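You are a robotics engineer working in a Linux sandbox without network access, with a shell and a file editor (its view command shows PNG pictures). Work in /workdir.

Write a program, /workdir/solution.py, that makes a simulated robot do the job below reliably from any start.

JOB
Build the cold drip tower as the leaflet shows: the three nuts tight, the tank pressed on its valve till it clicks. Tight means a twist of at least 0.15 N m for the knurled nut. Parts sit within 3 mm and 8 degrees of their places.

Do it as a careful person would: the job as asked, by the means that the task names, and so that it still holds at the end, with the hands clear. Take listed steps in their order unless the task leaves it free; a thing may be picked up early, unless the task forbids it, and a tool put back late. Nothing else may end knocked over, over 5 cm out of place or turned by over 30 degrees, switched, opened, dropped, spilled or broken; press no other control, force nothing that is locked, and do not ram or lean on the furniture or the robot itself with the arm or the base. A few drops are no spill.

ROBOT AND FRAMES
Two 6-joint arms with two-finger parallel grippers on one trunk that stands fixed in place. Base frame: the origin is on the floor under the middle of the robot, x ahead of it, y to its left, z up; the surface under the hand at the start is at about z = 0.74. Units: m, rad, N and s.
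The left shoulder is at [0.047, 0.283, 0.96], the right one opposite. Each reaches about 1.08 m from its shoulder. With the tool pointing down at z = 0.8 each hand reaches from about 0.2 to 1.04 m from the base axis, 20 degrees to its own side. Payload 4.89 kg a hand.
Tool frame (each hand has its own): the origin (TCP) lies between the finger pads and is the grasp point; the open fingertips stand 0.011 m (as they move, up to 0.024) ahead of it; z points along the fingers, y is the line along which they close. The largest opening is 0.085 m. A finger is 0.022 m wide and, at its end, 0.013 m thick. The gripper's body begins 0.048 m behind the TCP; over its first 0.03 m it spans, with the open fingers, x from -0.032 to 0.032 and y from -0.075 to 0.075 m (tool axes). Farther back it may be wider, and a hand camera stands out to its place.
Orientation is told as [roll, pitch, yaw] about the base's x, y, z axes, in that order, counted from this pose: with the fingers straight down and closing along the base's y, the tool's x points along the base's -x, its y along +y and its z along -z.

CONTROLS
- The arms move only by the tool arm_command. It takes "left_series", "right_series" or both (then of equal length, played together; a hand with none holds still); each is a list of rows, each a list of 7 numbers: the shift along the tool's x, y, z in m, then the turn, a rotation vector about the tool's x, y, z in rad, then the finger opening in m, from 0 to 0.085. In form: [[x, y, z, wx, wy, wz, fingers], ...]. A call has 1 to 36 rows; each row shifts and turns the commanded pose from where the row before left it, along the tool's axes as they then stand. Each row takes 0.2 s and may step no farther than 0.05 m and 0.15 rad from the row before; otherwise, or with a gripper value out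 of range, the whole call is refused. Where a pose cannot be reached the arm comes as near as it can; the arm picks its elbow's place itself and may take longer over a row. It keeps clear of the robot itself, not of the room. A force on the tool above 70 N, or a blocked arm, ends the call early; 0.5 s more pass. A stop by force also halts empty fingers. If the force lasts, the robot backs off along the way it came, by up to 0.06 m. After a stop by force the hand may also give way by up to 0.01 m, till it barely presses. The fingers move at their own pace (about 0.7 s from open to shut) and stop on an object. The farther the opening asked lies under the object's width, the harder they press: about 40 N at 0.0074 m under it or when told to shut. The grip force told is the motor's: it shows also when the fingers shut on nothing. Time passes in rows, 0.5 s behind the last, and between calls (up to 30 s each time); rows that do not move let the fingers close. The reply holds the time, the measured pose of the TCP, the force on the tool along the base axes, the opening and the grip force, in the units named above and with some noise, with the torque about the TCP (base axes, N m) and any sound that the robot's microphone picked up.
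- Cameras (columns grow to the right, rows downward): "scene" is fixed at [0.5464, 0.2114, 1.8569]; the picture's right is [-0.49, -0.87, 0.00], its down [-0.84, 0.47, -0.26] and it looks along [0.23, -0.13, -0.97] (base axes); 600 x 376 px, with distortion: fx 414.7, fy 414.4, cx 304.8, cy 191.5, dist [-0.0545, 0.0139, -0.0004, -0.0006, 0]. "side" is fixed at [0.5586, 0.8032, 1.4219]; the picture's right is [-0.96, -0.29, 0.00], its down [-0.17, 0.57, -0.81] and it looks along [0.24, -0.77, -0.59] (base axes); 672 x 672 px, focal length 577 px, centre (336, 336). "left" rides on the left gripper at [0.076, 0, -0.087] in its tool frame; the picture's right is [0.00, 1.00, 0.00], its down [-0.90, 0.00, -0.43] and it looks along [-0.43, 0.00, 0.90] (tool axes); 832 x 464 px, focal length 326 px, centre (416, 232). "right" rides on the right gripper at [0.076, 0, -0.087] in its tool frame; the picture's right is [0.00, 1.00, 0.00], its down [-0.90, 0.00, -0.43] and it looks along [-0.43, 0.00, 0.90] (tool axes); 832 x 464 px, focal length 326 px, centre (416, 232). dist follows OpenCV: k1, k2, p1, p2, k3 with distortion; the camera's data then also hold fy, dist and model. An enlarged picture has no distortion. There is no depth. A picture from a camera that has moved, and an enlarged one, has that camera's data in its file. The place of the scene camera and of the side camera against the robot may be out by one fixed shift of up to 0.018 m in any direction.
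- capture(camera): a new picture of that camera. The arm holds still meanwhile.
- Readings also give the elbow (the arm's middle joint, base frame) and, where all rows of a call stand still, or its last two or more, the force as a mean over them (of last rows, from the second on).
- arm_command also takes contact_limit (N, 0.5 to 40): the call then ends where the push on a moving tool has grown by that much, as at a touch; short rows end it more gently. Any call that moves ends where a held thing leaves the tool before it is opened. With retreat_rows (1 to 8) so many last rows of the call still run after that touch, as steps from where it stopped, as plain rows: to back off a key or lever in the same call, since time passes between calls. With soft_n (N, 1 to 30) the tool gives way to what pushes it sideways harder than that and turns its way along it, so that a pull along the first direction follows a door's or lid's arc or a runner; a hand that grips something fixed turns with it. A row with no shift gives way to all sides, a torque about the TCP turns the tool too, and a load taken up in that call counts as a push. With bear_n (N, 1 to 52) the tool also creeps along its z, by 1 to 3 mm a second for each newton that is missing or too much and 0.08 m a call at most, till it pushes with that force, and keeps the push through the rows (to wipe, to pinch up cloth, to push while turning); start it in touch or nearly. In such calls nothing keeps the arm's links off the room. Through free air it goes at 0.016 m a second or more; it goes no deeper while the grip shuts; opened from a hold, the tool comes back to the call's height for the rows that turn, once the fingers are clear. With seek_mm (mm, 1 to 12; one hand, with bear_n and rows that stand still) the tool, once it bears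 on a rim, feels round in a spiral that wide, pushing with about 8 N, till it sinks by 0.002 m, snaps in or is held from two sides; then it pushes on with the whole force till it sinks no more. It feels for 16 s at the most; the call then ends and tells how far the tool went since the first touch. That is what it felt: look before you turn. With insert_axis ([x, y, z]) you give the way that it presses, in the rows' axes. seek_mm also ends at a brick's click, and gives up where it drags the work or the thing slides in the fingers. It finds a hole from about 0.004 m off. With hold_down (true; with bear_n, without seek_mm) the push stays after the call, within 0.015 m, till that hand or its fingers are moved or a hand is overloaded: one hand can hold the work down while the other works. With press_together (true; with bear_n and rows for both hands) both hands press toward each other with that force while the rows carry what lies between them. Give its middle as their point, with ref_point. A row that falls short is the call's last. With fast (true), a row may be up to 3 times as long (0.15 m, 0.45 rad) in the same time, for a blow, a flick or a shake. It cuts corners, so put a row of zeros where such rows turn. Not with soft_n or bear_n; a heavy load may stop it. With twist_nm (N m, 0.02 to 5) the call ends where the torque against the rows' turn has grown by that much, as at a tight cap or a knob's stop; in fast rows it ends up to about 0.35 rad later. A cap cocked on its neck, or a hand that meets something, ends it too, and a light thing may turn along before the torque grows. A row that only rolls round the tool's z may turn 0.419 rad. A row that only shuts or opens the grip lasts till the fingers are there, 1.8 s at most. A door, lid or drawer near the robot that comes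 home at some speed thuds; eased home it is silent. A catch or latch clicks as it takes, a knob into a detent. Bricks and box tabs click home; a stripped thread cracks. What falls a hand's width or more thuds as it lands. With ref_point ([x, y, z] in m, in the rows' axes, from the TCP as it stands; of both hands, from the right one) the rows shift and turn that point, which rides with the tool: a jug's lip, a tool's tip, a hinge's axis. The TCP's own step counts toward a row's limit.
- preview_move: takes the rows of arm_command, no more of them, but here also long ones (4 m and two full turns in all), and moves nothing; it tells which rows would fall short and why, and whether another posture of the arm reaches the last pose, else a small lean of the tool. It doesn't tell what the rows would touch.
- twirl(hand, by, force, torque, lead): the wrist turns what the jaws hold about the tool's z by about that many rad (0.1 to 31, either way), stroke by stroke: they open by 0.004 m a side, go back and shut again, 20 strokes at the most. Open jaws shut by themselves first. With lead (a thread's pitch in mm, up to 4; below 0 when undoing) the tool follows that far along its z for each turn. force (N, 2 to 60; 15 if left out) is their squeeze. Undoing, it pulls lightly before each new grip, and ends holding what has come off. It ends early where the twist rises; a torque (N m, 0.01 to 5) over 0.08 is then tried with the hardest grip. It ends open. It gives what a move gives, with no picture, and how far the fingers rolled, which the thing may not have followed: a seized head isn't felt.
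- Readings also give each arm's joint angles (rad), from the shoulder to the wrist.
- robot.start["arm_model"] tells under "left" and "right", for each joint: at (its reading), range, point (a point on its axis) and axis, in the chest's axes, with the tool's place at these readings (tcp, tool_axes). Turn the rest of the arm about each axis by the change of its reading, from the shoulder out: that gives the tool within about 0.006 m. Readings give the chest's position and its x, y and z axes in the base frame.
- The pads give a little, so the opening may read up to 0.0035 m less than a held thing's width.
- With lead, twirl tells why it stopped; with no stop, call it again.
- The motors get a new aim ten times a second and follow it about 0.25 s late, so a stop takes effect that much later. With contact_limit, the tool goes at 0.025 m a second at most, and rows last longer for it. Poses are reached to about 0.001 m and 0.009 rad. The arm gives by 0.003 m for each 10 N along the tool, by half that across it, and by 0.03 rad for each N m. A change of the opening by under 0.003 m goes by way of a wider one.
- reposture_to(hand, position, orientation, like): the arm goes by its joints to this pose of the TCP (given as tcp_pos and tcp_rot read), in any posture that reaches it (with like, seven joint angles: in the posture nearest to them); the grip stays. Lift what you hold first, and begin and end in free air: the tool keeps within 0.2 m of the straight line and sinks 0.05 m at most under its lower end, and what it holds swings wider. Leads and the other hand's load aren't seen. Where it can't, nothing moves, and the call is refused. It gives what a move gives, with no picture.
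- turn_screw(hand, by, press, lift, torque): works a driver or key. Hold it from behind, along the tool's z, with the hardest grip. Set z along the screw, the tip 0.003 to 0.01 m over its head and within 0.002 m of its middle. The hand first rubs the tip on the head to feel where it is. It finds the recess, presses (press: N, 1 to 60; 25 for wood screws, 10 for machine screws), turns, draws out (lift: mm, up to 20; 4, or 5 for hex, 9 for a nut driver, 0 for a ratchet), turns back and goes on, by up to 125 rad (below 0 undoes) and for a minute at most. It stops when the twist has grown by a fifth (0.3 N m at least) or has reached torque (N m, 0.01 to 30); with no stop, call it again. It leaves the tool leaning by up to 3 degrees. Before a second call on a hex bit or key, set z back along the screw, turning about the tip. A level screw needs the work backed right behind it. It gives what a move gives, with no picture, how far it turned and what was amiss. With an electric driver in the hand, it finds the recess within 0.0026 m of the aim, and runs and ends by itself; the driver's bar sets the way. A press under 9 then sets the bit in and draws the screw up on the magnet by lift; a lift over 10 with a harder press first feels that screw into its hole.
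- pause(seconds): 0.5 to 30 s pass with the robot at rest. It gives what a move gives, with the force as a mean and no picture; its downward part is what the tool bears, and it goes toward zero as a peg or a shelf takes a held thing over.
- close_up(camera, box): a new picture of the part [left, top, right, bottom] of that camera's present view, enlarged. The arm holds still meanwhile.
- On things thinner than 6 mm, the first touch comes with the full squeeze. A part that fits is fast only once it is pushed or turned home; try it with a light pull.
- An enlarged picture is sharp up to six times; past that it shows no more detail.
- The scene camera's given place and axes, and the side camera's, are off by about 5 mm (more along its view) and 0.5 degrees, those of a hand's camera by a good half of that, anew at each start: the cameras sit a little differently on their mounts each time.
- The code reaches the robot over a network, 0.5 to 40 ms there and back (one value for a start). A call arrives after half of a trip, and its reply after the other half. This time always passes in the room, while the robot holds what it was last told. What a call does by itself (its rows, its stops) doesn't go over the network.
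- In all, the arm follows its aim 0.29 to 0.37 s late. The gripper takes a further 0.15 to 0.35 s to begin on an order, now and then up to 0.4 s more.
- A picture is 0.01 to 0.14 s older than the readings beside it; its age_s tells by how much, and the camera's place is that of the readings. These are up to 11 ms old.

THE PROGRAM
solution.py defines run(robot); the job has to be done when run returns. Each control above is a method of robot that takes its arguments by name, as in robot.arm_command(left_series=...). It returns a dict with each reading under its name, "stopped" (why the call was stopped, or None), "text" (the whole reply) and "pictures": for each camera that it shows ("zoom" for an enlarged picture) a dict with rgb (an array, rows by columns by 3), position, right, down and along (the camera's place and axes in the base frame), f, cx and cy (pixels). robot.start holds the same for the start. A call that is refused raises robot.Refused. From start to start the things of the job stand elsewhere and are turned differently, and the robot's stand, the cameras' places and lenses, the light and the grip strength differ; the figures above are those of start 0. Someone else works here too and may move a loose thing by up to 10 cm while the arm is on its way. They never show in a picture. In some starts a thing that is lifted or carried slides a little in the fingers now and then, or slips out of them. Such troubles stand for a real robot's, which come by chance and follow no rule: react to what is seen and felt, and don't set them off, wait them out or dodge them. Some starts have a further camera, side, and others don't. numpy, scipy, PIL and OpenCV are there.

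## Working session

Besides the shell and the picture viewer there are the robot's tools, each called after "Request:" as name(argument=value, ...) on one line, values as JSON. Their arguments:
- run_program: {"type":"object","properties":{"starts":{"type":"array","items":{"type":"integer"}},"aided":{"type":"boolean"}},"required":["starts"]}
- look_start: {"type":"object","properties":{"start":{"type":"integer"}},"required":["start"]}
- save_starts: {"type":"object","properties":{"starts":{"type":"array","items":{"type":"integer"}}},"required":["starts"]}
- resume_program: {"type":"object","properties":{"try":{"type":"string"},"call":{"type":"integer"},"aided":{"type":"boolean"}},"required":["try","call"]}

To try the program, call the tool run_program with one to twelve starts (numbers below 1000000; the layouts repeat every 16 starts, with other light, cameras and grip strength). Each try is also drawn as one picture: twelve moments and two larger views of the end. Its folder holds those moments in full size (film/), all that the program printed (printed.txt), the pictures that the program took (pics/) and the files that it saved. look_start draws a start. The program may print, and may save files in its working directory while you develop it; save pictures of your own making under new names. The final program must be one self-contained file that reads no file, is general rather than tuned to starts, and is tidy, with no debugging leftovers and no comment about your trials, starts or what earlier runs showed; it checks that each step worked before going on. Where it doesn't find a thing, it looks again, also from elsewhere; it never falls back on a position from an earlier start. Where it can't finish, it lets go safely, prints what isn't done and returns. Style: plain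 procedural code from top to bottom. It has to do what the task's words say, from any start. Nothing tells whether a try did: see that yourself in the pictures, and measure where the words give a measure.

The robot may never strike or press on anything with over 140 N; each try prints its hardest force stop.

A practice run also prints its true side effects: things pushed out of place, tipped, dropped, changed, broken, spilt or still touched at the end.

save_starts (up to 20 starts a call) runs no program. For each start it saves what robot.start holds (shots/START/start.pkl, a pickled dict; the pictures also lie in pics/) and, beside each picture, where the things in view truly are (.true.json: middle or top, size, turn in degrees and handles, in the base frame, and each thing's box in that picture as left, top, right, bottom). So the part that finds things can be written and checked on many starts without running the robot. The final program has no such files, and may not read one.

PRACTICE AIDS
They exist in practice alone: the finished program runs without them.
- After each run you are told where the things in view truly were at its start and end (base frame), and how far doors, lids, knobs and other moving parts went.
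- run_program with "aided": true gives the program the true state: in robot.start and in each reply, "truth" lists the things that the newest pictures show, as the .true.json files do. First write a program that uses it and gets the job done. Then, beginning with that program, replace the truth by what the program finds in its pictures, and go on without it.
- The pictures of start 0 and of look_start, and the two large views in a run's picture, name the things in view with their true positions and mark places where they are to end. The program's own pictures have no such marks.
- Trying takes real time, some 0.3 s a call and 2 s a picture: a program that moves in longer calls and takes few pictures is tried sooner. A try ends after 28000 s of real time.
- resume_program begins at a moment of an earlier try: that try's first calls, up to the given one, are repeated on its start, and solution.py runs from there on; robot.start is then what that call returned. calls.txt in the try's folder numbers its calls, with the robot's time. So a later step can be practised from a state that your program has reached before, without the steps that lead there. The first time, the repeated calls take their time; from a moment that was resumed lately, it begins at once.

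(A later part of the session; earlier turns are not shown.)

```bash
cd /workdir; cat dev/p5_grasp.py dev/p6_survey.py
```

```text
# ---------------------------------------------------------------- choosing how to hold a part

# the width between the fingers (for a deck: where the inner finger bears), the height of the pads' lowest corner,
# and the tilts of the tool that suit the part
TILTS = (0, 15, 30, 38, 45, 50, 57)
GRIPS = {
    'base': (70.5, 20.8, (0, 12, 25, 40)),
    'carafe': (57.5, 48, TILTS),
    'dark leg': (10, 101, TILTS),
    'dark deck': (20.9, -5, TILTS),
    'cup': (46, 46, TILTS),
    'sieve': (12, 41, TILTS),
    'plate': (14, 10, TILTS),
    'pale leg': (20, 58, TILTS),
    'pale deck': (6.8, 5.5, (45,)),
    'nut': (24, 2.5, TILTS),
    'valve': (32, 17, TILTS),
    'tank': (58, 48, TILTS),
    'lid': (14, 10.5, TILTS),
}
# for a part that has fallen over: the width between the fingers, where on its axis they close, and the hand's heading against that axis
FALLEN_GRIPS = {
    'carafe': [(57.5, 62, 0)],
    'tank': [(58, 62, 0)],
    'cup': [(46, 58, 0)],
    'sieve': [(12, 48, 0)],
    'dark leg': [(20, 82, 0), (20, 50, 0), (20, 20, 0)],
    'pale leg': [(20, 70, 0), (20, 45, 0), (20, 20, 0)],
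    'nut': [(24, 18, 0), (16, 8, 90), (21, 8, 75), (24, 8, 60), (26, 12, 15), (26, 10, 30), (26, 9, 45)],
    'valve': [(32, 37, 0), (32, 26, 0)],
}
DECK_EDGES = (73.1, 69, 38.9, 69)


def tool_frame(heading, tilt):
    return turn(UP * heading) @ turn([0, -tilt, 0]) @ FINGERS_DOWN


def grasp_option(at, heading, tilt, low, width, slack, shift):
    """A way to hold a part: the tool's pose in the part's frame, the width held, and the opening to come down with."""
    frame = tool_frame(heading, tilt)
    middle = np.array([at[0], at[1], low + 0.011 * (np.cos(tilt) + abs(np.sin(tilt)))])
    return SimpleNamespace(pose=(middle - (fingertip(width) - 0.011) * frame[:, 2] + shift, frame),
                           cost=abs(tilt) + 0.1 * (tilt < 0) + 100 * np.linalg.norm(shift), width=width, opening=min(width + 2 * slack, OPEN))


def fallen_options(thing):
    """The ways to hold a part that lies on its side or stands on its head, with the pads just off the floor."""
    axis, floor, options = thing.pose[1][:, 2], max(points_of(thing)[:, 2].min(), TABLE), []
    on_head = axis[2] < -0.9
    for rank, (width, along, skew) in enumerate(FALLEN_GRIPS[thing.name][:1 if on_head else None]):
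        middle = placed(thing.pose, UP * along * MM)
        headings = np.arange(0, 360, 15) if on_head else np.unique(np.array([skew, -skew, 180 + skew, 180 - skew]) % 360)
        for tilt in np.radians(TILTS + tuple(-tilt for tilt in TILTS[1:])):
            low = max(middle[2] - 0.011 * (np.cos(tilt) + abs(np.sin(tilt))), floor + 0.003)
            for heading in np.arctan2(axis[1], axis[0]) + np.radians(headings):
                options.append(grasp_option(middle, heading, tilt, low, width * MM, 6 * MM, 0))
                options[-1].pose = chain(inverse(thing.pose), options[-1].pose)
                options[-1].cost += rank
    return options


def grasp_options(thing):
    """Round parts are held across their middle; a deck is held between its middle hole and an edge."""
    if lean_of(thing.pose) > 0.8:
        return fallen_options(thing)
    width, low, tilts = GRIPS[thing.name]
    low = max(low, 1.5) if thing.pose[0][2] < TABLE + 0.015 else low
    tilts, options = np.radians(sorted(set(tilts) | {-tilt for tilt in tilts})), []
    for tilt in tilts:
        if 'deck' in thing.name:
            slack, shift = (2, 0.5) if thing.name == 'pale deck' else (5, 0)
            for quarter, edge in enumerate(DECK_EDGES):
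                way = turn(UP * quarter * np.pi / 2)[:, 1] * MM
                options += [grasp_option(way * (edge + width) / 2, quarter * np.pi / 2 + flip, tilt, low * MM,
                                         (edge - width) * MM, slack * MM, way * shift) for flip in (0, np.pi)]
        else:
            count = 4 if thing.name == 'dark leg' else 24
            shifts = (0, min(0.3 * width, 8) * MM) if tilt > 0.9 else (0,)
            options += [grasp_option((0, 0), heading, tilt, low * MM, width * MM, (5 if thing.name == 'base' else 9) * MM,
                                     -shift * turn(UP * heading)[:, 0])
                        for heading in np.arange(count) * 2 * np.pi / count for shift in shifts]
    return options


def hover_height(thing):
    """How far over its grasp the open hand is well clear of the part."""
    return max(bounds(thing.shape)[7] - GRIPS[thing.name][1] * MM + 0.02, 0.045)


def pose_costs(job, hand, poses, opening, rise, skip):
    """How awkward each tool pose is, together with the way straight up from it; infinite where it can't be done."""
    postures = postures_of(hand, [shifted(pose, UP * rise * k) for pose in poses for k in (0, 0.5, 1)])
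    centres, radii, spare = body_balls(hand, postures, hand_balls(opening))
    spare = spare.reshape(-1, 3).min(1)
    costs, good = np.full(len(poses), np.inf), spare > 0.002
    if good.any():
        room = (room_distance(job, centres[np.repeat(good, 3)], skip) - radii).reshape(good.sum(), 3, -1)
        crowding = (np.clip(1 - room / 0.025, 0, 1) ** 2).max(1) @ np.where(radii > 0.008, 1.0, 0.03)
        cost = crowding + np.clip(1 - spare[good] / 0.035, 0, 1) + 0.1 * np.abs(postures[::3, 6][good])
        costs[good] = np.where((room - np.where(radii > 0.008, 4 * MM, 0)).min((1, 2)) > -0.5 * MM, cost, np.inf)
    return costs


def best_placing(job, hand, thing, grasp, width, place):
    """The cost and the pose of the best of a part's turns at its place, when held with this tool pose."""
    poses = [chain(place.pose, upright(0, 0, 0, 2 * np.pi * k / place.turns)) for k in range(place.turns)]
    tools = [shifted(chain(pose, grasp), UP * place.fall) for pose in poses]
    costs = pose_costs(job, hand, tools, min(width + 0.008, OPEN), max(place.depth + 0.012 - place.fall, 0.03), [thing])
    costs[[lean_of((None, -frame)) > place.tilt + 0.1 for _, frame in tools]] = np.inf
    return costs.min(), poses[costs.argmin()]


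def choose_grasp(job, thing, place=None):
    """The hand and the grasp that suit both the part where it is and its place, or None."""
    options, best = grasp_options(thing), (np.inf, None)
    skip = [] if thing.name == 'base' else [thing]
    for hand in SIDE:
        costs = np.full(len(options), np.inf)
        for opening in {option.opening for option in options}:
            same = [k for k, option in enumerate(options) if option.opening == opening]
            poses = [chain(thing.pose, options[k].pose) for k in same]
            costs[same] = pose_costs(job, hand, poses, opening, hover_height(thing), skip)
        costs += [option.cost for option in options]
        for at, frame in thing.barred:
            if np.linalg.norm(at - thing.pose[0]) < 0.15:
                costs += [2 * (frame[:, 1] @ thing.pose[1] @ option.pose[1][:, 1]) ** 4 for option in options]
        tried = set()
        for k in np.argsort(costs):
            kind = tuple(np.round([options[k].width, options[k].pose[0][2], *options[k].pose[1][2]], 3))
            if costs[k] >= best[0] or (place and place.turns == 24 and kind in tried):
                continue
            tried.add(kind)
            total = costs[k] + (best_placing(job, hand, thing, options[k].pose, options[k].width, place)[0] if place else 0)
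            if total < best[0]:
                best = total, (hand, options[k])
    return best[1]


# ---------------------------------------------------------------- surveying the table

# where each hand takes its wide pictures: x, y, heading, tilt
STATIONS = {'left': [(0.68, 0.36, 0, 0), (0.74, 0.36, -1.2, 0), (0.74, 0.16, 0, 0), (0.86, 0.12, 0, 0.3)],
            'right': [(0.74, -0.16, 0, 0), (0.92, -0.32, 0, 0.3), (0.74, -0.36, 1.2, 0), (0.68, -0.36, 0, 0)]}
PADS = [slab(0.01, 2.68, 0.005, -26.2, 8.2, (10.8, 47.53 * side)) for side in (1, -1)]
MOUNT_SPREAD = np.array([3, 3, 4, 5, 5, 5]) * MM


def stand_back(job, hand):
    """Takes an empty hand out of the way."""
    goal = np.array([0.52, 0.36 * SIDE[hand], 1.05]), FINGERS_DOWN
    if np.linalg.norm(job.aim[hand][0] - goal[0]) > 0.01:
        travel(job, hand, goal, rest=0)


def take_round(job, ahead=0.0):
    """Wide pictures of the whole table, from both hands."""
    pictures = []
    for hand in SIDE:
        stand_back(job, OTHER[hand])
        job.gap[hand] = OPEN
        for x, y, heading, tilt in STATIONS[hand]:
            if travel(job, hand, (np.array([x + ahead, y, 1.08 - abs(ahead)]), tool_frame(heading, tilt))):
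                pictures.append(capture(job, hand))
    return pictures


def calibrate(job, pictures, fits=()):
    """Finds how the cameras sit on their mounts, from the open finger pads in the pictures and from the fits of parts."""
    pads = []
    for hand in SIDE:
        found = []
        for picture in pictures:
            if picture['hand'] == hand:
                eye, axes = picture['camera']
                found.append(fit([dict(picture, hands=[])], PADS, picture['tool'], MOUNT_SPREAD, axes=axes, pivot=eye))
                found[-1].pose = picture['tool']
        pads += [one for one in found if one.quality > max(other.quality for other in found) - 0.07]
    errors = adjust(pads + list(fits), [np.zeros(6)] * len(pads) + [[0.01, 0.01, 0.01, 0.03, 0.03, 0.03]] * len(fits), MOUNT_SPREAD)
    for hand in SIDE:
        job.mount[hand] = job.mount[hand] + errors[hand]
    for picture in pictures:
        picture['camera'] = on_mount(picture['camera'], errors[picture['hand']])


def named(job, name):
    return [thing for thing in job.things if thing.name == name]


def on_ground(job, pictures, maps):
    """For each cell of the grid: the mean of the pictures' maps there."""
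    maps = [masked(picture, values, blockers_of(job)) for picture, values in zip(pictures, maps)]
    return mean_over_views(pictures, maps, GRID[:, :, None] + 0.003 * UP)


def bare_table(job, pictures):
    return on_ground(job, pictures, [likeness(job, picture, (0, 0, -0.2)) ** 0.3 for picture in pictures]) > 0.45


def filled_out(cells, least):
    """The convex hulls of those patches of cells that have at least this area."""
    hulls = np.zeros(cells.shape, np.uint8)
    for border in cv2.findContours(ndimage.binary_opening(cells, iterations=2).astype(np.uint8), cv2.RETR_EXTERNAL, cv2.CHAIN_APPROX_NONE)[0]:
        if cv2.contourArea(border) * CELL ** 2 > least:
            cv2.fillConvexPoly(hulls, cv2.convexHull(border), 1)
    return hulls > 0


def table_top(job, leaflet):
    """The cells of the table, without those behind this x on the leaflet's side."""
    return job.on_table & ((GRID[..., 0] < leaflet) | (GRID[..., 1] < 0.04))


def map_ground(job, pictures):
    """For each cell of the grid: how far the bare table reaches round it, and how far the flat floor of a tray."""
    table = bare_table(job, pictures)
    tray = on_ground(job, pictures, [likeness(job, picture, TRAY_COLOUR) ** 0.5 * (1 - roughness(picture)) for picture in pictures]) > 0.3
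    tray &= ~table
    for thing in job.things:
        if thing.pose[0][2] < TABLE + 0.012:
            local = placed(inverse(thing.pose), GRID)
            table |= np.min([prism_distance(prism[:6] + (-1, 1), local) for prism in thing.shape], 0) < 0.012
    table &= (GRID[..., 0] < 1.0) & ~ndimage.binary_dilation(filled_out(tray, 0.003), iterations=2)
    job.table_room, job.tray_room = (CELL * ndimage.distance_transform_edt(np.pad(ndimage.median_filter(bare, 3), 1))[1:-1, 1:-1]
                                     for bare in (table, tray))


def survey(job):
    """Finds all parts, and where the table and the trays are bare."""
    pictures = take_round(job)
    calibrate(job, pictures)
    job.white = {hand: table_colour([picture for picture in pictures if picture['hand'] == hand]) for hand in SIDE}
    job.on_table = filled_out(bare_table(job, pictures), 0.05)
    fits = []
    for thing in job.things:
        fits.append(find(job, pictures, thing, table_top(job, 1.015)))
        thing.pose = fits[-1].pose if fits[-1].quality > SURE else None
    calibrate(job, pictures, [found for thing, found in zip(job.things, fits) if thing.pose is not None])
    for thing, found in zip(job.things, fits):
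        thing.pose = thing.pose and found.pose
    for thing in job.things:
        if thing.pose is None:
            look_again(job, thing)
    for legs in named(job, 'dark leg'), named(job, 'pale leg'):
        legs.sort(key=lambda leg: leg.pose[0][1])
        row = legs[-1].pose[0] - legs[0].pose[0]
        for leg in legs:
            leg.pose = upright(*leg.pose[0], np.arctan2(row[1], row[0]))
    map_ground(job, pictures)


def look_closely(job, thing):
    """Enlarged pictures of a part from two sides."""
    middle, pictures = placed(thing.pose, middle_of(thing)), []
    hand = 'left' if middle[1] > 0 else 'right'
    stand_back(job, OTHER[hand])
    for side in (1, -1):
        if watch(job, hand, middle, (35, 50, 65), (0.22, 0.28, 0.34), lambda way: side * way[:, 1], [thing]):
            pictures.append(look(job, hand, points_of(thing), 0.02))
    return pictures


def look_again(job, thing):
    """Searches the whole table for a part that isn't where it was, and takes a close look at how it rests."""
    job.searches += 1
    pictures, allowed, leans = [], table_top(job, 1.11), (0,) + LYING.get(thing.name, ())
    for ahead in (0, -0.05, 0.05) * (job.searches < 10):
        pictures += take_round(job, ahead)
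        for _ in range(2):
            thing.pose = None
            guess = find(job, pictures, thing, allowed, leans)
            if guess.quality > 0.4:
                thing.pose = guess.pose
                near = np.linalg.norm((GRID - placed(guess.pose, colour_points(thing).mean(0)))[..., :2], axis=2) < 0.025
                close = look_closely(job, thing)
                found = find(job, pictures, thing, near, leans, close)
                mark_apart(job, close, thing, found, 0.7 * MM)
                if found.quality > (SEEN if guess.quality > 0.8 else SURE):
                    thing.pose, points = found.pose, points_of(thing, found.pose)
                    job.leaflet = max(job.leaflet, points[points[:, 1] > 0.05, 0].max(initial=0))
                    return
                allowed &= ~near
    raise RuntimeError(f'the {thing.name} is nowhere to be seen')
```

```bash
cd /workdir; cat dev/p7_handle.py
```

```text
# ---------------------------------------------------------------- places, and measuring a part against its place

def place_on(supports, height, depth, force, turns=24, at=(0, 0), tilt=1.0, short=3, fall=0):
    """A place on one part or on three legs.

    In mm: its height over them, the length of the joint, how far short the part may stop, and how far it must be
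    left to slide by itself. force is the push allowed, turns the number of turns in which the part fits.
    """
    return SimpleNamespace(supports=supports, seat=np.array([*at, height]) * MM, depth=depth * MM, short=(short + fall) * MM,
                           fall=fall * MM, force=force, turns=turns, tilt=tilt)


def place_at(pose, turns, tilt=1.0):
    """A place on the table or on a tray."""
    return SimpleNamespace(supports=[], pose=pose, depth=0.0, short=0.015, fall=0.0, force=6, turns=turns, tilt=tilt)


def seat_of(place):
    """The pose that a part has in its place, as the supports now stand."""
    points = np.array([placed(support.pose, place.seat) for support in place.supports])
    if len(points) == 3:
        posts = np.column_stack([POSTS, np.zeros(3)]) * MM
        own, seen = posts - posts.mean(0), points - points.mean(0)
        yaw = np.arctan2(np.cross(own, seen)[:, 2].sum(), (own * seen).sum())
        return upright(*(points.mean(0) - turn(UP * yaw) @ posts.mean(0)), yaw)
    return upright(*points[0], yaw_of(place.supports[0].pose)) if len(points) else place.pose


def off_seat(thing, place):
    return chain(inverse(seat_of(place)), thing.pose)


def target_for(thing, place):
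    """The part's pose in its place, in the fitting turn that is nearest to its present one."""
    spin = yaw_of(off_seat(thing, place))
    return chain(seat_of(place), upright(0, 0, 0, spin - wrap(spin, 2 * np.pi / place.turns) * (place.turns < 24)))


def sits(thing, place):
    off = off_seat(thing, place)
    return np.linalg.norm(off[0]) < (0.003 if place.supports else 0.008) and lean_of(off) < 0.08


def fit_held(job, pictures, thing):
    """Fits a part in the fingers, where it may have slid or swung round the line of the grip."""
    centre, axes = tool_pose(job, thing.hand)
    spread = [2.5 * MM, 0.7 * MM, 3 * MM, 0.02, 0.08, 0.03]
    found = fit(pictures, thing.shape, thing.pose, spread, blockers_of(job, [thing]), axes, centre)
    for swing in (-0.25, 0.25, -0.5, 0.5, 0):
        if found.quality < SEEN:
            pose = chain((centre, axes @ turn([0, swing, 0])), thing.grasp)
            other = fit(pictures, thing.shape, pose, np.array(spread) * 1.5, blockers_of(job, [thing]), axes, centre)
            found = other if other.quality > found.quality else found
    return found


def mark_apart(job, pictures, thing, found, shift):
    """Lets each picture find the edges of a fitted part for itself, as two views never quite agree."""
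    if len(pictures) > 1 and found.quality:
        fits = [fit([picture], thing.shape, found.pose, [shift] * 3 + [0] * 3, blockers_of(job, [thing])) for picture in pictures]
        found.marks = [mark for one in fits for mark in one.marks]
        found.quality = np.average([one.quality for one in fits], weights=[1 + sum(len(mark[1]) for mark in one.marks) for one in fits])


def measure(job, thing, place, hands):
    """Looks at a part and its supports from these hands and corrects their poses. Tells whether the part was seen."""
    tower = [other for other in job.things if other.built]
    anchors = [other for other in tower if other.name in ANGULAR[:3]][-1:] if place.supports else []
    parts = anchors + [support for support in place.supports if all(support is not anchor for anchor in anchors)]
    points = np.vstack([points_of(other) for other in [thing] + parts])
    pictures = [look(job, hand, points[points[:, 2] > thing.pose[0][2] - 0.06]) for hand in hands]
    own = fit_held(job, pictures, thing) if thing.hand else refit(job, pictures, thing, thing.pose, 1.5 * MM, 0.03, 0.02)
    if own.quality < SEEN:
        return False
    thing.pose, pairs = own.pose, [(thing, own)]
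    mark_apart(job, pictures, thing, own, 1.2 * MM)
    for other in parts:
        whole = any(other is anchor for anchor in anchors)
        found = refit(job, pictures, other, other.pose, (1.5 if whole else 0.7) * MM, 0.003, 0.02)
        if found.quality > SEEN:
            change = chain(found.pose, inverse(other.pose))
            for member in tower if whole else [other]:
                member.pose = chain(change, member.pose)
            if not whole:
                mark_apart(job, pictures, other, found, 0.7 * MM)
            pairs.append((other, found))
    spreads = [[MM, MM, MM, 0.02, 0.02, 0.02]] + [[MM, MM, MM, 0.003, 0.003, 0.02]] * (len(pairs) - 1)
    adjust([found for _, found in pairs], spreads, MOUNT_SPREAD / 8)
    for other, found in pairs:
        other.pose = found.pose
    if thing.hand:
        thing.grasp = chain(inverse(tool_pose(job, thing.hand)), thing.pose)
    return True


# ---------------------------------------------------------------- picking up and putting in

def holds(job, thing):
    """Tells whether the part is still between the fingers; if it isn't, it counts as loose again."""
    if thing.hand and job.reply[thing.hand + '_finger_gap'] < thing.width - 0.007:
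        thing.hand = None
    return thing.hand is not None


def hover_over(job, thing, hand, option):
    """Brings the open hand over a part and looks at it from there. Tells whether it is where it was thought to be."""
    stand_back(job, OTHER[hand])
    job.gap[hand] = option.opening
    if not travel(job, hand, shifted(chain(thing.pose, option.pose), UP * hover_height(thing))):
        stand_back(job, hand)
        thing.barred.append(chain(thing.pose, option.pose))
        return False
    pictures = [look(job, hand, points_of(thing), 0.012)]
    level = upright(*thing.pose[0], yaw_of(thing.pose)) if lean_of(thing.pose) < 0.15 else thing.pose
    near = refit(job, pictures, thing, level, 1.8 * MM, 0.005, 0.03)
    far = refit(job, pictures, thing, thing.pose, 4 * MM, 0.12, 0.1)
    found = far if far.quality > near.quality + 0.05 else near
    if found.quality < SEEN:
        look_again(job, thing)
        return False
    ray, sunk = placed(found.pose, middle_of(thing)) - pictures[0]['camera'][0], thing.pose[0][2] - found.pose[0][2]
    thing.pose = shifted(found.pose, ray * sunk / ray[2] * (abs(sunk) < 3.5 * MM))  # one view says little about depth
    return True


def pick_up(job, thing, hand, option):
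    """Takes the part that the hand hovers over. Tells whether it has it."""
    rest, goal, rise = thing.pose, chain(thing.pose, option.pose), UP * hover_height(thing)
    straight(job, hand, shifted(goal, rise), rest=1)
    if not straight(job, hand, shifted(goal, 0.007 * UP), 0.005, rest=1, contact_limit=4):
        settle(job, hand, shifted(goal, 0.007 * UP))
        straight(job, hand, shifted(job.aim[hand], -0.007 * UP), 0.002, contact_limit=3)
    if tool_pose(job, hand)[0][2] > goal[0][2] + 0.003:
        thing.barred.append(goal)
    elif abs(grip(job, hand, option.width - 0.011) + 0.002 - option.width) < 0.0045:
        thing.hand, thing.width, thing.grasp = hand, option.width, chain(inverse(tool_pose(job, hand)), rest)
        thing.grasp[0][1] = inverse(option.pose)[0][1]
        straight(job, hand, shifted(job.aim[hand], 0.035 * UP), 0.005, rest=2)
        if holds(job, thing):
            return True
        thing.pose = rest
    grip(job, hand, option.opening)
    straight(job, hand, shifted(goal, rise), 0.008)
    return False


def let_go(job, thing, hand):
    """Opens the fingers and lifts them clear."""
    thing.hand = None
    grip(job, hand, thing.width + (0.005 if thing.name == 'pale deck' else 0.009))
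    straight(job, hand, shifted(job.aim[hand], UP * hover_height(thing)), 0.008, rest=1)


def second_view(job, hand, goal, rise, joint):
    """Brings the other hand's camera to look at a joint from the side, clear of the hand's way down to its goal.

    Returns the hands whose cameras see the joint.
    """
    own = unit((chain(goal, CAMERA)[0] - joint) * [1, 1, 0])
    lifts = postures_of(hand, [shifted(goal, UP * rise * k) for k in (0, 0.5, 1)])
    centres, radii, _ = body_balls(hand, lifts, hand_balls(job.gap[hand] + 0.02))
    there = watch(job, OTHER[hand], joint, (12, 22), (0.28, 0.34), lambda way: np.linalg.norm(np.cross(way, own), axis=1),
                  other=(centres.reshape(-1, 3), np.tile(radii, 3)))
    return [hand, OTHER[hand]] if there else [hand]


def bring_over(job, thing, place):
    """Carries a part to just over its place and measures it there. Returns the hands whose cameras see it, or None."""
    hand = thing.hand
    for attempt in range(3):
        place.pose = seat_of(place)
        cost, pose = best_placing(job, hand, thing, inverse(thing.grasp), thing.width, place)
        goal, hands = chain(pose, inverse(thing.grasp)), [hand]
        stand_back(job, OTHER[hand])
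        if cost == np.inf or not travel(job, hand, shifted(goal, UP * (place.depth + 0.014))) or not holds(job, thing):
            return None
        if place.supports:
            hands = second_view(job, hand, goal, max(place.depth + 0.03, hover_height(thing)), pose[0] + UP * (place.depth + 0.005))
        if measure(job, thing, place, hands) and lean_of(off_seat(thing, place)) < 0.09 or attempt == 2 and not place.supports:
            return hands
    return None


def line_up(job, thing, place, aside):
    """Holds a part straight over its place, close above the first touch."""
    goal = chain(shifted(target_for(thing, place), UP * (place.depth + 0.0025) + aside), inverse(thing.grasp))
    straight(job, thing.hand, shifted(goal, UP * max(job.aim[thing.hand][0][2] - goal[0][2], 0)), 0.005)
    straight(job, thing.hand, goal, 0.004, rest=1)
    settle(job, thing.hand, goal, thing.grasp[0])


def lower(job, thing, place):
    """Lowers a part till it bears. Returns how far over its place it stopped."""
    way = thing.pose[0][2] - seat_of(place)[0][2] - (place.fall or -0.006)
    straight(job, thing.hand, shifted(job.aim[thing.hand], -UP * way), 0.0012, rest=1, contact_limit=place.force)
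    return thing.pose[0][2] - seat_of(place)[0][2]


def put_in(job, thing, place, hands):
    """Sets a held part into its place. Where it catches, it is lifted, measured anew and tried a little to one side;
    a pale leg, whose square socket can't be seen, is turned a little instead.
    """
    unwind = upright(0, 0, 0, -np.copysign(0.26, postures_of(thing.hand, [job.aim[thing.hand]])[0, 6]))
    for attempt in range(8):
        aside = np.zeros(3)
        if attempt > 1 and thing.name == 'pale leg':
            thing.grasp, thing.pose = chain(thing.grasp, unwind), chain(thing.pose, unwind)
        elif attempt > 1:
            aside = turn(UP * 2.4 * attempt)[0] * (0.6 + 0.15 * attempt) * MM
        line_up(job, thing, place, aside)
        if not holds(job, thing):
            return False
        if place.supports and measure(job, thing, place, hands):
            line_up(job, thing, place, aside)
        if lower(job, thing, place) < place.short:
            return True
        straight(job, thing.hand, shifted(job.aim[thing.hand], UP * (place.depth + 0.006 - off_seat(thing, place)[0][2])), 0.003)
        if not holds(job, thing):
            return False
        measure(job, thing, place, hands)
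    return False


def move(job, thing, place):
    """Takes a part to a place and checks that it sits there. Tells whether it does."""
    for _ in range(8):
        if not holds(job, thing):
            place.pose = seat_of(place)
            choice = choose_grasp(job, thing, place)
            if choice is None:
                return False
            if not hover_over(job, thing, *choice):
                continue
            if place.supports and sits(thing, place):
                return True
            if not pick_up(job, thing, *choice):
                continue
        hands = bring_over(job, thing, place)
        if hands and (put_in(job, thing, place, hands) or not holds(job, thing)):
            let_go(job, thing, hands[0])
            thing.pose = target_for(thing, place)
            if lean_of(thing.pose) > 1 or (measure(job, thing, place, hands) and sits(thing, place)):
                return True
        elif holds(job, thing):
            return False
        else:
            look_again(job, thing)
    return False


# ---------------------------------------------------------------- making fast

def close_in(job, thing, tilt, higher=0.0):
    """Brings an open hand, tilted this far at most, down round a part in the tower. Returns the hand."""
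    thing.pose = upright(*thing.pose[0])
    for _ in range(3):
        choice = choose_grasp(job, thing, place_at(thing.pose, 24, tilt))
        if choice:
            hand, option = choice
            goal, job.gap[hand] = shifted(chain(thing.pose, option.pose), UP * higher), option.opening
            stand_back(job, OTHER[hand])
            if travel(job, hand, shifted(goal, UP * hover_height(thing))):
                straight(job, hand, goal, 0.005, rest=1, contact_limit=4)
                settle(job, hand, goal)
                thing.width = option.width
                return hand
            thing.barred.append(goal)
    raise RuntimeError(f'the {thing.name} is out of reach')


def sits_after(job, thing, place, hand):
    """Lifts the hand off a part in the tower, and tells whether both cameras then see the part in its place."""
    let_go(job, thing, hand)
    return measure(job, thing, place, second_view(job, hand, job.aim[hand], 0, thing.pose[0] + 0.008 * UP)) and sits(thing, place)


def ease_back(job, nut, hand):
    """Tightening twists a leg to the end of the play in its socket; this turns nut and leg together back to the middle."""
    grip(job, hand, nut.width - 0.004)
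    straight(job, hand, chain(job.aim[hand], upright(0, 0, 0, -0.11)), 0.0015, rest=2, twist_nm=0.07)


def tighten(job, nut, leg):
    """Screws a nut that sits on a leg's stud down on the deck till it is tight."""
    for _ in range(3):
        hand = close_in(job, nut, 0, 3.5 * MM)
        height, tight = job.aim[hand][0][2], False
        for _ in range(3):
            if not tight:
                take_reply(job, hand, job.robot.twirl(hand=hand, by=26, force=20, torque=0.22, lead=1.0), resync=True)
                tight = 'twist' in job.reply['text']
        nut.pose = shifted(nut.pose, UP * (job.aim[hand][0][2] - height))
        if tight:
            ease_back(job, nut, hand)
        if sits_after(job, nut, place_on([leg], 95.5, 0, 0), hand) and tight:
            return
    raise RuntimeError('a nut does not come tight')


def press_home(job, tank, place):
    """Presses the tank on the valve, harder each time, unless it has already clicked."""
    for force in (12, 20, 30):
        if 'tank' not in job.clicked:
            hand = close_in(job, tank, 1.0)
            grip(job, hand, tank.width - 0.011)
            tank.hand, tank.grasp = hand, chain(inverse(tool_pose(job, hand)), tank.pose)
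            straight(job, hand, shifted(job.aim[hand], -0.014 * UP), 0.001, rest=1, contact_limit=force)
            if not sits_after(job, tank, place, hand):
                job.clicked.discard('tank')
    if 'tank' not in job.clicked:
        print('The tank was pressed down, but no click was heard.')
```

```bash
cd /workdir; cat dev/p8_steps.py; echo ------; cat dev/dbg.py; echo -----; cat dev/x1.py; echo ----; cat dev/ed.py dev/mk.sh dev/lg.sh
```

```text
# ---------------------------------------------------------------- making room

def spots_for(thing, rest, floors):
    """The poses in which a part would rest wholly on one of these floors, each a map of room and a height."""
    outside = np.unique(np.round(points_of(thing, rest)[:, :2] / CELL).astype(int), axis=0)
    cells = np.argwhere((np.abs(GRID[::3, ::3, 1]) < 0.5) & (GRID[::3, ::3, 0] < 0.9)) * 3
    poses = []
    for room, height in floors:
        under = np.clip(cells[:, None] + outside, 0, np.array(room.shape) - 1)
        poses += [shifted(rest, GRID[i, j] + UP * (height - TABLE)) for i, j in cells[room[under[..., 0], under[..., 1]].min(1) > 0.007]]
    return poses


def gap_between(thing, pose, other):
    """About how far a part in this pose would be from another, seen from above."""
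    points = placed(inverse(pose), points_of(other))
    return prism_distance(max(thing.shape, key=lambda prism: prism[3])[:6] + (-1, 1), points).min()


def put_down(job, thing, rest):
    """Brings a part to rest like this on a free spot that is easy to reach. Tells whether it did."""
    poses = spots_for(thing, rest, [(job.table_room, TABLE), (job.tray_room, TABLE + 0.005)])
    spots = np.array([placed(pose, middle_of(thing)) for pose in poses]).reshape(-1, 3) * [1, 1, 0] + UP * (TABLE + 0.021)
    size = max(prism[3] for prism in thing.shape) if lean_of(rest) < 1 else middle_of(thing)[2] + 0.02
    room = parts_distance(job, spots, [thing]) - size
    from_site = np.linalg.norm(spots - placed(job.site, [0, 0.015, 0.021]), axis=1) - size
    costs = 2 * np.clip(1 - room / 0.06, 0, 1) + 3 * np.clip(1 - from_site / 0.2, 0, 1) + 5 * np.abs(spots[:, 0] - 0.72)
    costs += np.linalg.norm(spots - thing.pose[0], axis=1)
    tried = []
    for k in np.argsort(costs):
        if room[k] > 0.012 and from_site[k] > 0.1 and len(tried) < 8 and all(np.linalg.norm(spots[k] - spot) > 0.06 for spot in tried):
            tried.append(spots[k])
            there = SimpleNamespace(**dict(vars(thing), pose=poses[k]))
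            if lean_of(rest) < 1 or choose_grasp(job, there, place_at(upright(*spots[k, :2], TABLE + 0.005), 24)):
                if move(job, thing, place_at(poses[k], 1 if 'deck' in thing.name else 24)):
                    return True
    return False


def set_aside(job, thing):
    """Stands a part on a free spot; one that has fallen and can't be stood up as it lies is laid there. Tells whether it was."""
    if not holds(job, thing) and choose_grasp(job, thing) is None:
        return False
    rests = [upright(0, 0, 0, yaw_of(thing.pose))]
    if thing.name in LYING:
        rests += [shifted(resting(thing, np.radians(LYING[thing.name][0]), yaw), 0.005 * UP) for yaw in (np.pi, np.pi / 2, -np.pi / 2)]
    return any(put_down(job, thing, rest) for rest in rests)


def awkward_parts(job, steps, site):
    """The parts that would be under the base or out of the hands' reach, if the tower were built on this site."""
    base, poses = job.things[0], [thing.pose for thing in job.things]
    awkward = [thing for thing, _ in steps if gap_between(base, site, thing) < 0.012]
    base.pose = site
    for thing in awkward:
        thing.pose = None
    for thing, place in steps:
        if thing.pose is not None and choose_grasp(job, thing) is None:
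            awkward.append(thing)
        thing.pose = seat_of(place)
    for thing, pose in zip(job.things, poses):
        thing.pose = pose
    return awkward


def nut_reach(site):
    """The reach to spare for a hand that comes straight down on the farthest nut of a tower on this site."""
    over = [(placed(site, np.array([*POSTS[0], 290]) * MM), FINGERS_DOWN)]
    return max(body_balls(hand, postures_of(hand, over), np.zeros((1, 4)))[2][0] for hand in SIDE)


def choose_site(job, steps):
    """A pose for the base where both hands can work on the tower, and the parts that must make way for it."""
    base, options = job.things[0], []
    sites = [pose for pose in spots_for(base, upright(0, 0, 0, -np.pi / 2), [(job.table_room, TABLE)])
             if pose[0][0] > 0.675 and abs(pose[0][1]) < 0.25 and nut_reach(pose) > 0.012]
    costs = np.zeros(len(sites))
    for k, site in enumerate(sites):
        costs[k] = 4 * abs(site[0][0] - 0.735) + 3 * abs(site[0][1] - 0.04)
        for thing, _ in steps:
            away = thing.pose[0] - site[0]
            if abs(away[1]) < 0.2:
                gap = gap_between(base, site, thing)
                crowding = 1 if gap < 0.012 else 0.6 * max(1 - gap / 0.08, away[0] > 0 and abs(away[1]) < 0.09)
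                costs[k] += crowding * (3 if thing.name == 'valve' or 'deck' in thing.name else 1)
    for k in np.argsort(costs):
        if len(options) < 3 and all(np.linalg.norm(sites[k][0] - site[0]) > 0.03 for site, _ in options):
            options.append((sites[k], awkward_parts(job, steps, sites[k])))
            if not options[-1][1]:
                break
    if not options:
        raise RuntimeError('there is no room for the tower')
    return min(options, key=lambda option: sum(3 if thing.name == 'valve' or 'deck' in thing.name else 1 for thing in option[1]))


# ---------------------------------------------------------------- the steps of the leaflet

def leaflet_steps(job):
    """Each part with its place, in the order of the leaflet."""
    base, carafe, dark_deck, cup, sieve, plate, pale_deck, valve, tank, lid = (named(job, name)[0] for name in (
        'base', 'carafe', 'dark deck', 'cup', 'sieve', 'plate', 'pale deck', 'valve', 'tank', 'lid'))
    dark_legs, pale_legs = (sorted(named(job, name), key=lambda leg: -leg.pose[0][1]) for name in ('dark leg', 'pale leg'))
    steps = [(carafe, place_on([base], 20, 6.2, 6))]
    steps += [(leg, place_on([base], 20, 14, 12, 4, post)) for leg, post in zip(dark_legs, POSTS)]
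    steps += [(dark_deck, place_on(dark_legs, 100, 24, 4, 1)), (cup, place_on([dark_deck], -14.3, 24.3, 5)),
              (sieve, place_on([cup], 4.3, 61.7, 3, fall=22)), (plate, place_on([cup], 60, 6, 4))]
    steps += [(leg, place_on([under], 110, 14, 12, 4, tilt=0.3)) for leg, under in zip(pale_legs, dark_legs)]
    steps += [(pale_deck, place_on(pale_legs, 85, 22, 4, 1))]
    steps += [(nut, place_on([leg], 102, 5, 3, short=3.7)) for nut, leg in zip(named(job, 'nut'), pale_legs)]
    return steps + [(valve, place_on([pale_deck], -10.4, 20.4, 5, fall=5)), (tank, place_on([valve], 32, 9.6, 8, short=4)),
                    (lid, place_on([tank], 72.8, 5.8, 4))]


def build(job):
    survey(job)
    base, steps = job.things[0], leaflet_steps(job)
    job.site, awkward = choose_site(job, steps)
    for thing, place in [(base, place_at(job.site, 1))] + steps:
        awkward = [other for other in awkward if other is not thing and not set_aside(job, other)]
        for attempt in range(4):
            if move(job, thing, place):
                break
            if attempt == 3 or not set_aside(job, thing):
                raise RuntimeError(f'the {thing.name} does not go into its place')
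        if thing.name == 'nut':
            tighten(job, thing, place.supports[0])
        if thing.name == 'tank':
            press_home(job, thing, place)
        thing.built = True
        print(f'The {thing.name} is in place.')


def run(robot):
    names = [name for name in COLOURS for _ in range(3 if name in ('dark leg', 'pale leg', 'nut') else 1)]
    job = SimpleNamespace(robot=robot, reply=robot.start, searches=0, leaflet=1.03, clicked=set(),
                          gap={hand: OPEN for hand in SIDE}, mount={hand: np.zeros(6) for hand in SIDE},
                          things=[SimpleNamespace(name=name, shape=SHAPES[name], pose=None, hand=None, built=False, barred=[]) for name in names])
    job.aim = {hand: tool_pose(job, hand) for hand in SIDE}
    try:
        build(job)
    except (RuntimeError, robot.Refused) as trouble:
        print(f'Stopped: {trouble}. Not in place:', ', '.join(thing.name for thing in job.things if not thing.built))
    for thing in job.things:
        if holds(job, thing):
            straight(job, thing.hand, shifted(job.aim[thing.hand], UP * (TABLE - 0.01 - thing.pose[0][2])), 0.004, contact_limit=3)
            let_go(job, thing, thing.hand)
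    for hand in SIDE:
        stand_back(job, hand)
------


import pickle, time, os, traceback
JOB = [None]
START = int(os.getcwd().split('start')[-1]) if 'start' in os.getcwd() else 0
NAMES={'tower base':'base','coffee carafe':'carafe','filter cup':'cup','filter sieve':'sieve','shower plate':'plate','drip valve':'valve','tank lid':'lid','knurled nut':'nut'}
def log(*a):
    with open('log.txt','a') as f: print('%4.0f'%(JOB[0].reply.get('time_s',0) if JOB[0] else 0),*a,file=f)
def mm(v,n=1): return '['+' '.join('%.*f'%(n,x*1000) for x in np.ravel(v))+']'
def ps(p): return '-' if p is None else '%s y%.1f l%.1f'%(mm(p[0]),np.degrees(yaw_of(p)),np.degrees(lean_of(p)))
def extra(r):
    return [l[:150] for l in r['text'].split('\n') if l and not l.startswith(('left_','right_','chest','time_s','left joints','right joints'))]
def brief(job,h,tag=''):
    st=job.reply
    log('   ',tag,h[0],mm(st[h+'_tcp_pos']),'F',st[h+'_wrist_force'],'T',st[h+'_wrist_torque'],'gap',st[h+'_finger_gap'],st[h+'_finger_force'],extra(st))
def truth(job,thing):
    ts=[t for t in TRUTH if NAMES.get(t['name'],t['name'])==thing.name]
    if not ts or thing.pose is None: return ''
    t=min(ts,key=lambda t:np.linalg.norm(np.array(t['centre'])-thing.pose[0]-0.03*UP)); yaw=np.radians(t['yaw'])
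    p=np.array([t['centre'][0],t['centre'][1],t['foot_top_z'][0]])-turn(UP*yaw)@[0,{'base':15.5,'dark deck':17.1,'pale deck':17.1}.get(thing.name,0)*MM,0]
    return 'TRUE%s y%.0f l%.0f'%(mm(p-thing.pose[0]),t['yaw'],t['tilt']) if np.linalg.norm(p-thing.pose[0])<0.03 else ''
def wrapf(name,after,before=None):
    f=globals()[name]
    def g(*a,**k):
        m=before(*a,**k) if before else None
        r=f(*a,**k); after(r,m,*a,**k); return r
    globals()[name]=g
Q=[]
wrapf('refit',lambda r,m,job,pics,thing,*a:Q.append('%s%.0f'%(thing.name[0],r.quality*100)))
wrapf('fit_held',lambda r,m,job,pics,thing:Q.append('H%.0f'%(r.quality*100)))
def _find(r,m,job,pics,thing,*a,**k): del Q[m:]; Q.append('%s%.0f'%(thing.name[0],r.quality*100))
wrapf('find',_find,lambda *a,**k:len(Q))
def qs():
    s=' '.join(Q); Q.clear(); return s
def _take(r,m,job,hand,reply,resync=False):
    JOB[0]=job
    e=[l for l in extra(reply) if ('heard' in l or 'left the tool' in l or 'short by' in l or ('stopped' in l and 'contact' not in l and 'as was asked' not in l))]
    if 'fingers rolled' in reply['text'] or ('as was asked' in reply['text'] and job.things[11].hand): brief(job,hand,'TW')
    elif e: log('    !',hand,e)
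wrapf('take_reply',_take)
def _survey(r,m,job):
    log('SURVEY',qs(),'cpu %.0f'%time.process_time(),mm(job.mount['left']),mm(job.mount['right']))
    pickle.dump(dict(things=[(t.name,t.pose) for t in job.things],mount=job.mount,white=job.white,on_table=job.on_table,table_room=job.table_room,tray_room=job.tray_room),open('survey.pkl','wb'))
wrapf('survey',_survey)
wrapf('choose_site',lambda r,m,job,steps:log('SITE',ps(r[0]),[t.name for t in r[1]],'cpu %.0f'%time.process_time()))
wrapf('move',lambda r,m,job,thing,place:log('  =>',r,thing.name,ps(thing.pose),'seat',mm(thing.pose[0]-seat_of(place)[0])),lambda job,thing,place:log('== MOVE',thing.name,ps(thing.pose),'to',ps(seat_of(place))))
wrapf('hover_over',lambda r,m,job,thing,hand,o:log('  hover',r,qs(),'d',mm(thing.pose[0]-m[0]),'l%.1f'%np.degrees(lean_of(thing.pose)),truth(job,thing)),lambda job,thing,hand,o:thing.pose)
wrapf('pick_up',lambda r,m,job,thing,hand,o:log('  pick',r,hand,'tilt %.0f w%.0f'%(np.degrees(lean_of((0,-(m[1]@o.pose[1])))),o.width*1000),qs(),'gap',job.reply[hand+'_finger_gap'],job.reply[hand+'_finger_force']),lambda job,thing,hand,o:thing.pose)
wrapf('travel',lambda r,m,job,hand,goal,**k:r or log('    ! travel failed',hand,mm(goal[0]),job.reply.get('stopped')))
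wrapf('watch',lambda r,m,*a,**k:r or log('    ! watch failed'))
wrapf('look_again',lambda r,m,job,thing:log('  look_again',thing.name,qs(),ps(thing.pose)))
PICS=[]
TRUTH=[]
DIS=[]
def _pic(r,m,job,hand,reply):
    TRUTH[:]=reply.get('truth',[])
wrapf('picture_of',_pic)
wrapf('look',lambda r,m,*a,**k:PICS.append(r))
NREC=[0]
def _measure(r,m,job,thing,place,hands):
    NREC[0]+=1; tgt=target_for(thing,place)
    log('  meas%d'%NREC[0],r,qs(),'moved',mm(thing.pose[0]-m[0][0]),'seat moved',mm(tgt[0]-m[1][0]),'off',mm(thing.pose[0]-tgt[0]),'y%.1f l%.1f'%(np.degrees(wrap(yaw_of(thing.pose)-yaw_of(tgt))),np.degrees(lean_of(thing.pose))),truth(job,thing))
    pickle.dump(dict(pics=[dict(p,image=cv2.imencode('.jpg',p['image'].round().astype(np.uint8),[1,95])[1]) for p in PICS[-len(hands):]],index=[t is thing for t in job.things].index(True),before=m[2],things=[(t.name,t.pose,t.hand) for t in job.things]),open('rec%03d.pkl'%NREC[0],'wb')); PICS.clear()
wrapf('measure',_measure,lambda job,thing,place,hands:(thing.pose,seat_of(place),[t.pose for t in job.things]))
wrapf('lower',lambda r,m,job,thing,place:log('  lower',mm(thing.pose[0]-seat_of(place)[0]),'from',mm(m),'F',job.reply.get((thing.hand or 'left')+'_wrist_force'),'stop' if job.reply['stopped'] else 'free'),lambda job,thing,place:thing.pose[0]-seat_of(place)[0])
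_run=run
def run(robot):
    try: _run(robot)
    except Exception: log(traceback.format_exc()); print('EXCEPTION')
    log('END cpu %.0f'%time.process_time())
class Counter:
    def __init__(s,robot): s.r=robot; s.n=0; s.start=robot.start; s.Refused=robot.Refused; s.last=0
    def __getattr__(s,name):
        def f(**k):
            s.n+=1; r=getattr(s.r,name)(**k)
            if name not in ('capture','close_up'): s.last=s.n
            return r
        return f
_run2=run
def run(robot): _run2(Counter(robot))
def dump_state(job,tag):
    d={k:v for k,v in vars(job).items() if k not in ('robot','reply')}
    pickle.dump(d,open('state%04d.pkl'%job.robot.last,'wb')); log('  STATE',job.robot.last,tag)
wrapf('move',lambda r,m,*a:None,lambda job,thing,place:dump_state(job,thing.name))
-----


def yaws(job):
    tr=job.robot.capture(camera='scene').get('truth',[])
    return ' '.join('%s%.0f:%.0f'%(t['name'][0]+t['name'].split()[-1][0],t['centre'][1]*1000,t['yaw']) for t in tr if any(k in t['name'] for k in ('leg','nut','pale deck')))
NUTS=[0]
def tighten(job,nut,leg):
    variant=(NUTS[0]+START)%3; NUTS[0]+=1
    log('== TIGHTEN variant',variant,'leg y',mm(leg.pose[0][1],0),yaws(job))
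    for _ in range(3):
        hand=close_in(job,nut,0,3.5*MM); height,tight=job.aim[hand][0][2],False
        def twirl(by,torque,force=20):
            take_reply(job,hand,job.robot.twirl(hand=hand,by=by,force=force,torque=torque,lead=1.0),resync=True); log('   twirl',torque,yaws(job))
            return 'twist' in job.reply['text']
        def roll(angle,**k):
            y0=yaw_of(tool_pose(job,hand)); straight(job,hand,chain(job.aim[hand],upright(0,0,0,angle)),0.002,rest=2,**k)
            brief(job,hand,'rolled %.1f'%np.degrees(wrap(yaw_of(tool_pose(job,hand))-y0))); log('   ',yaws(job))
        for _ in range(3):
            if not tight: tight=twirl(26,0.04 if variant<2 else 0.17)
        if tight and variant<2:
            grip(job,hand,0.013); brief(job,hand,'grip'); roll(-0.2,twist_nm=0.04)
            if variant==1:
                roll(0.7,twist_nm=0.2,bear_n=15)
                grip(job,hand,0.034); log('   open',yaws(job))
            tight=twirl(10,0.2)
        nut.pose = shifted(nut.pose, UP * (job.aim[hand][0][2] - height))
        if sits_after(job, nut, place_on([leg], 95.5, 0, 0), hand) and tight:
            log('  => tight',yaws(job)); return
    raise RuntimeError('a nut does not come tight')
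wrapf('press_home',lambda r,m,job,t,p:log('  clicked',job.clicked))
----
def sub(f,*pairs):
    s=open(f).read()
    for a,b in zip(pairs[::2],pairs[1::2]):
        assert a in s,(f,a); s=s.replace(a,b)
    open(f,'w').write(s)
#!/bin/bash
cd /workdir; cat dev/p[0-8]*_*.py "$@" > solution.py; python3 -c "compile(open('solution.py').read(),'s','exec')"
#!/bin/bash
# lg.sh run [from-pattern] [lines]
f=/workdir/runs/$1/log.txt
sed 's/ True / /; s/\[-0\.0/[0.0/g; s/ -0\.0/ 0.0/g; s/stopped in row [0-9]* ([a-z]* hand): //; s/; the commanded pose[^"]*//; s/the force on the tool changed by as much as was asked/contact/' $f | grep -A${3:-400} -m1 "${2:-SURVEY}" | cut -c1-${4:-200}
```

```bash
cd /workdir/runs; for r in 027_* 028_*; do echo $r $(grep -c . $r/log.txt) $(tail -n 3 $r/printed.txt | tr '\n' ' ' | cut -c1-220); done; grep -h "fingers rolled" 028_*/log.txt | sed 's/.*gap//' | cut -c1-220 | head -30
```

```text
027_start160 219 The valve is in place. The tank is in place. The lid is in place.
027_start161 216 The valve is in place. The tank is in place. The lid is in place.
027_start162 225 The valve is in place. The tank is in place. The lid is in place.
027_start163 143 The pale leg is in place. The pale deck is in place. Stopped: the nut does not go into its place. Not in place: tank, lid, valve, nut, nut, nut
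027_start164 13 The base is in place. Stopped: the carafe is nowhere to be seen. Not in place: dark deck, pale deck, dark leg, dark leg, dark leg, pale leg, pale leg, pale leg, cup, carafe, tank, lid, valve, nut, nut, nut, plate, sieve
027_start165 210 The valve is in place. The tank is in place. The lid is in place.
028_start163 91 The dark deck is in place. The cup is in place. Stopped: the sieve does not go into its place. Not in place: pale deck, pale leg, pale leg, pale leg, tank, lid, valve, nut, nut, nut, plate, sieve
028_start164 234 The valve is in place. The tank is in place. The lid is in place.
028_start166 17 The base is in place. Stopped: the carafe is nowhere to be seen. Not in place: dark deck, pale deck, dark leg, dark leg, dark leg, pale leg, pale leg, pale leg, cup, carafe, tank, lid, valve, nut, nut, nut, plate, sieve
028_start167 199 The nut is in place. The nut is in place. Stopped: the nut is out of reach. Not in place: tank, lid, valve, nut
028_start168 230 The valve is in place. The tank is in place. The lid is in place.
028_start169 241 The valve is in place. The tank is in place. The lid is in place.
028_start170 246 The valve is in place. The tank is in place. The lid is in place.
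028_start171 240 The valve is in place. The tank is in place. The lid is in place.
028_start172 208 The pale leg is in place. The pale deck is in place. Stopped: a nut does not come tight. Not in place: tank, lid, valve, nut, nut, nut
028_start173 218 The valve is in place. The tank is in place. The lid is in place.
028_start174 226 The valve is in place. The tank is in place. The lid is in place.
028_start175 9 Stopped: the nut is nowhere to be seen. Not in place: base, dark deck, pale deck, dark leg, dark leg, dark leg, pale leg, pale leg, pale leg, cup, carafe, tank, lid, valve, nut, nut, nut, plate, sieve
 0.036 0.1 ['fingers rolled: 18.326', 'strokes: 7']
 0.0355 0.0 ['fingers rolled: 15.708', 'strokes: 6']
 0.0344 0.0 ['fingers rolled: 4.573', 'strokes: 4', 'stopped: the twist at the wrist rose to the torque asked for']
 0.0343 0.0 ['fingers rolled: 18.151', 'strokes: 7']
 0.0343 0.0 ['fingers rolled: 15.882', 'strokes: 6']
 0.0343 0.0 ['fingers rolled: 3.473', 'strokes: 4', 'stopped: the twist at the wrist rose to the torque asked for']
 0.0344 0.0 ['fingers rolled: 0.122', 'strokes: 2', 'stopped: the twist at the wrist rose to the torque asked for']
 0.035 0.0 ['fingers rolled: 18.326', 'strokes: 7']
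 0.0355 0.1 ['fingers rolled: 15.708', 'strokes: 6']
 0.0355 0.1 ['fingers rolled: 3.159', 'strokes: 4', 'stopped: the twist at the wrist rose to the torque asked for']
 0.0368 0.1 ['fingers rolled: 0.0', 'strokes: 2', 'stopped: the twist at the wrist rose to the torque asked for']
 0.0343 0.1 ['fingers rolled: 18.326', 'strokes: 7']
 0.0343 0.1 ['fingers rolled: 15.708', 'strokes: 6']
 0.0343 0.0 ['fingers rolled: 4.311', 'strokes: 4', 'stopped: the twist at the wrist rose to the torque asked for']
 0.0364 0.1 ['fingers rolled: 18.326', 'strokes: 7']
 0.0344 0.0 ['fingers rolled: 15.708', 'strokes: 6']
 0.0344 0.2 ['fingers rolled: 3.508', 'strokes: 4', 'stopped: the twist at the wrist rose to the torque asked for']
 0.0346 0.0 ['fingers rolled: 0.716', 'strokes: 2', 'stopped: the twist at the wrist rose to the torque asked for']
 0.0358 0.0 ['fingers rolled: 18.5', 'strokes: 7']
 0.0358 0.0 ['fingers rolled: 15.708', 'strokes: 6']
 0.0358 0.2 ['fingers rolled: 3.159', 'strokes: 4', 'stopped: the twist at the wrist rose to the torque asked for']
 0.0346 0.0 ['fingers rolled: 0.14', 'strokes: 2', 'stopped: the twist at the wrist rose to the torque asked for']
 0.0346 0.0 ['fingers rolled: 18.151', 'strokes: 7']
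 0.0346 0.1 ['fingers rolled: 15.708', 'strokes: 6']
 0.0346 0.1 ['fingers rolled: 3.787', 'strokes: 4', 'stopped: the twist at the wrist rose to the torque asked for']
 0.0343 0.0 ['fingers rolled: 0.314', 'strokes: 2', 'stopped: the twist at the wrist rose to the torque asked for']
 0.0341 0.1 ['fingers rolled: 18.5', 'strokes: 7']
 0.0341 0.1 ['fingers rolled: 15.708', 'strokes: 6']
 0.0341 0.0 ['fingers rolled: 3.159', 'strokes: 4', 'stopped: the twist at the wrist rose to the torque asked for']
 0.0344 0.1 ['fingers rolled: 0.017', 'strokes: 2', 'stopped: the twist at the wrist rose to the torque asked for']
```

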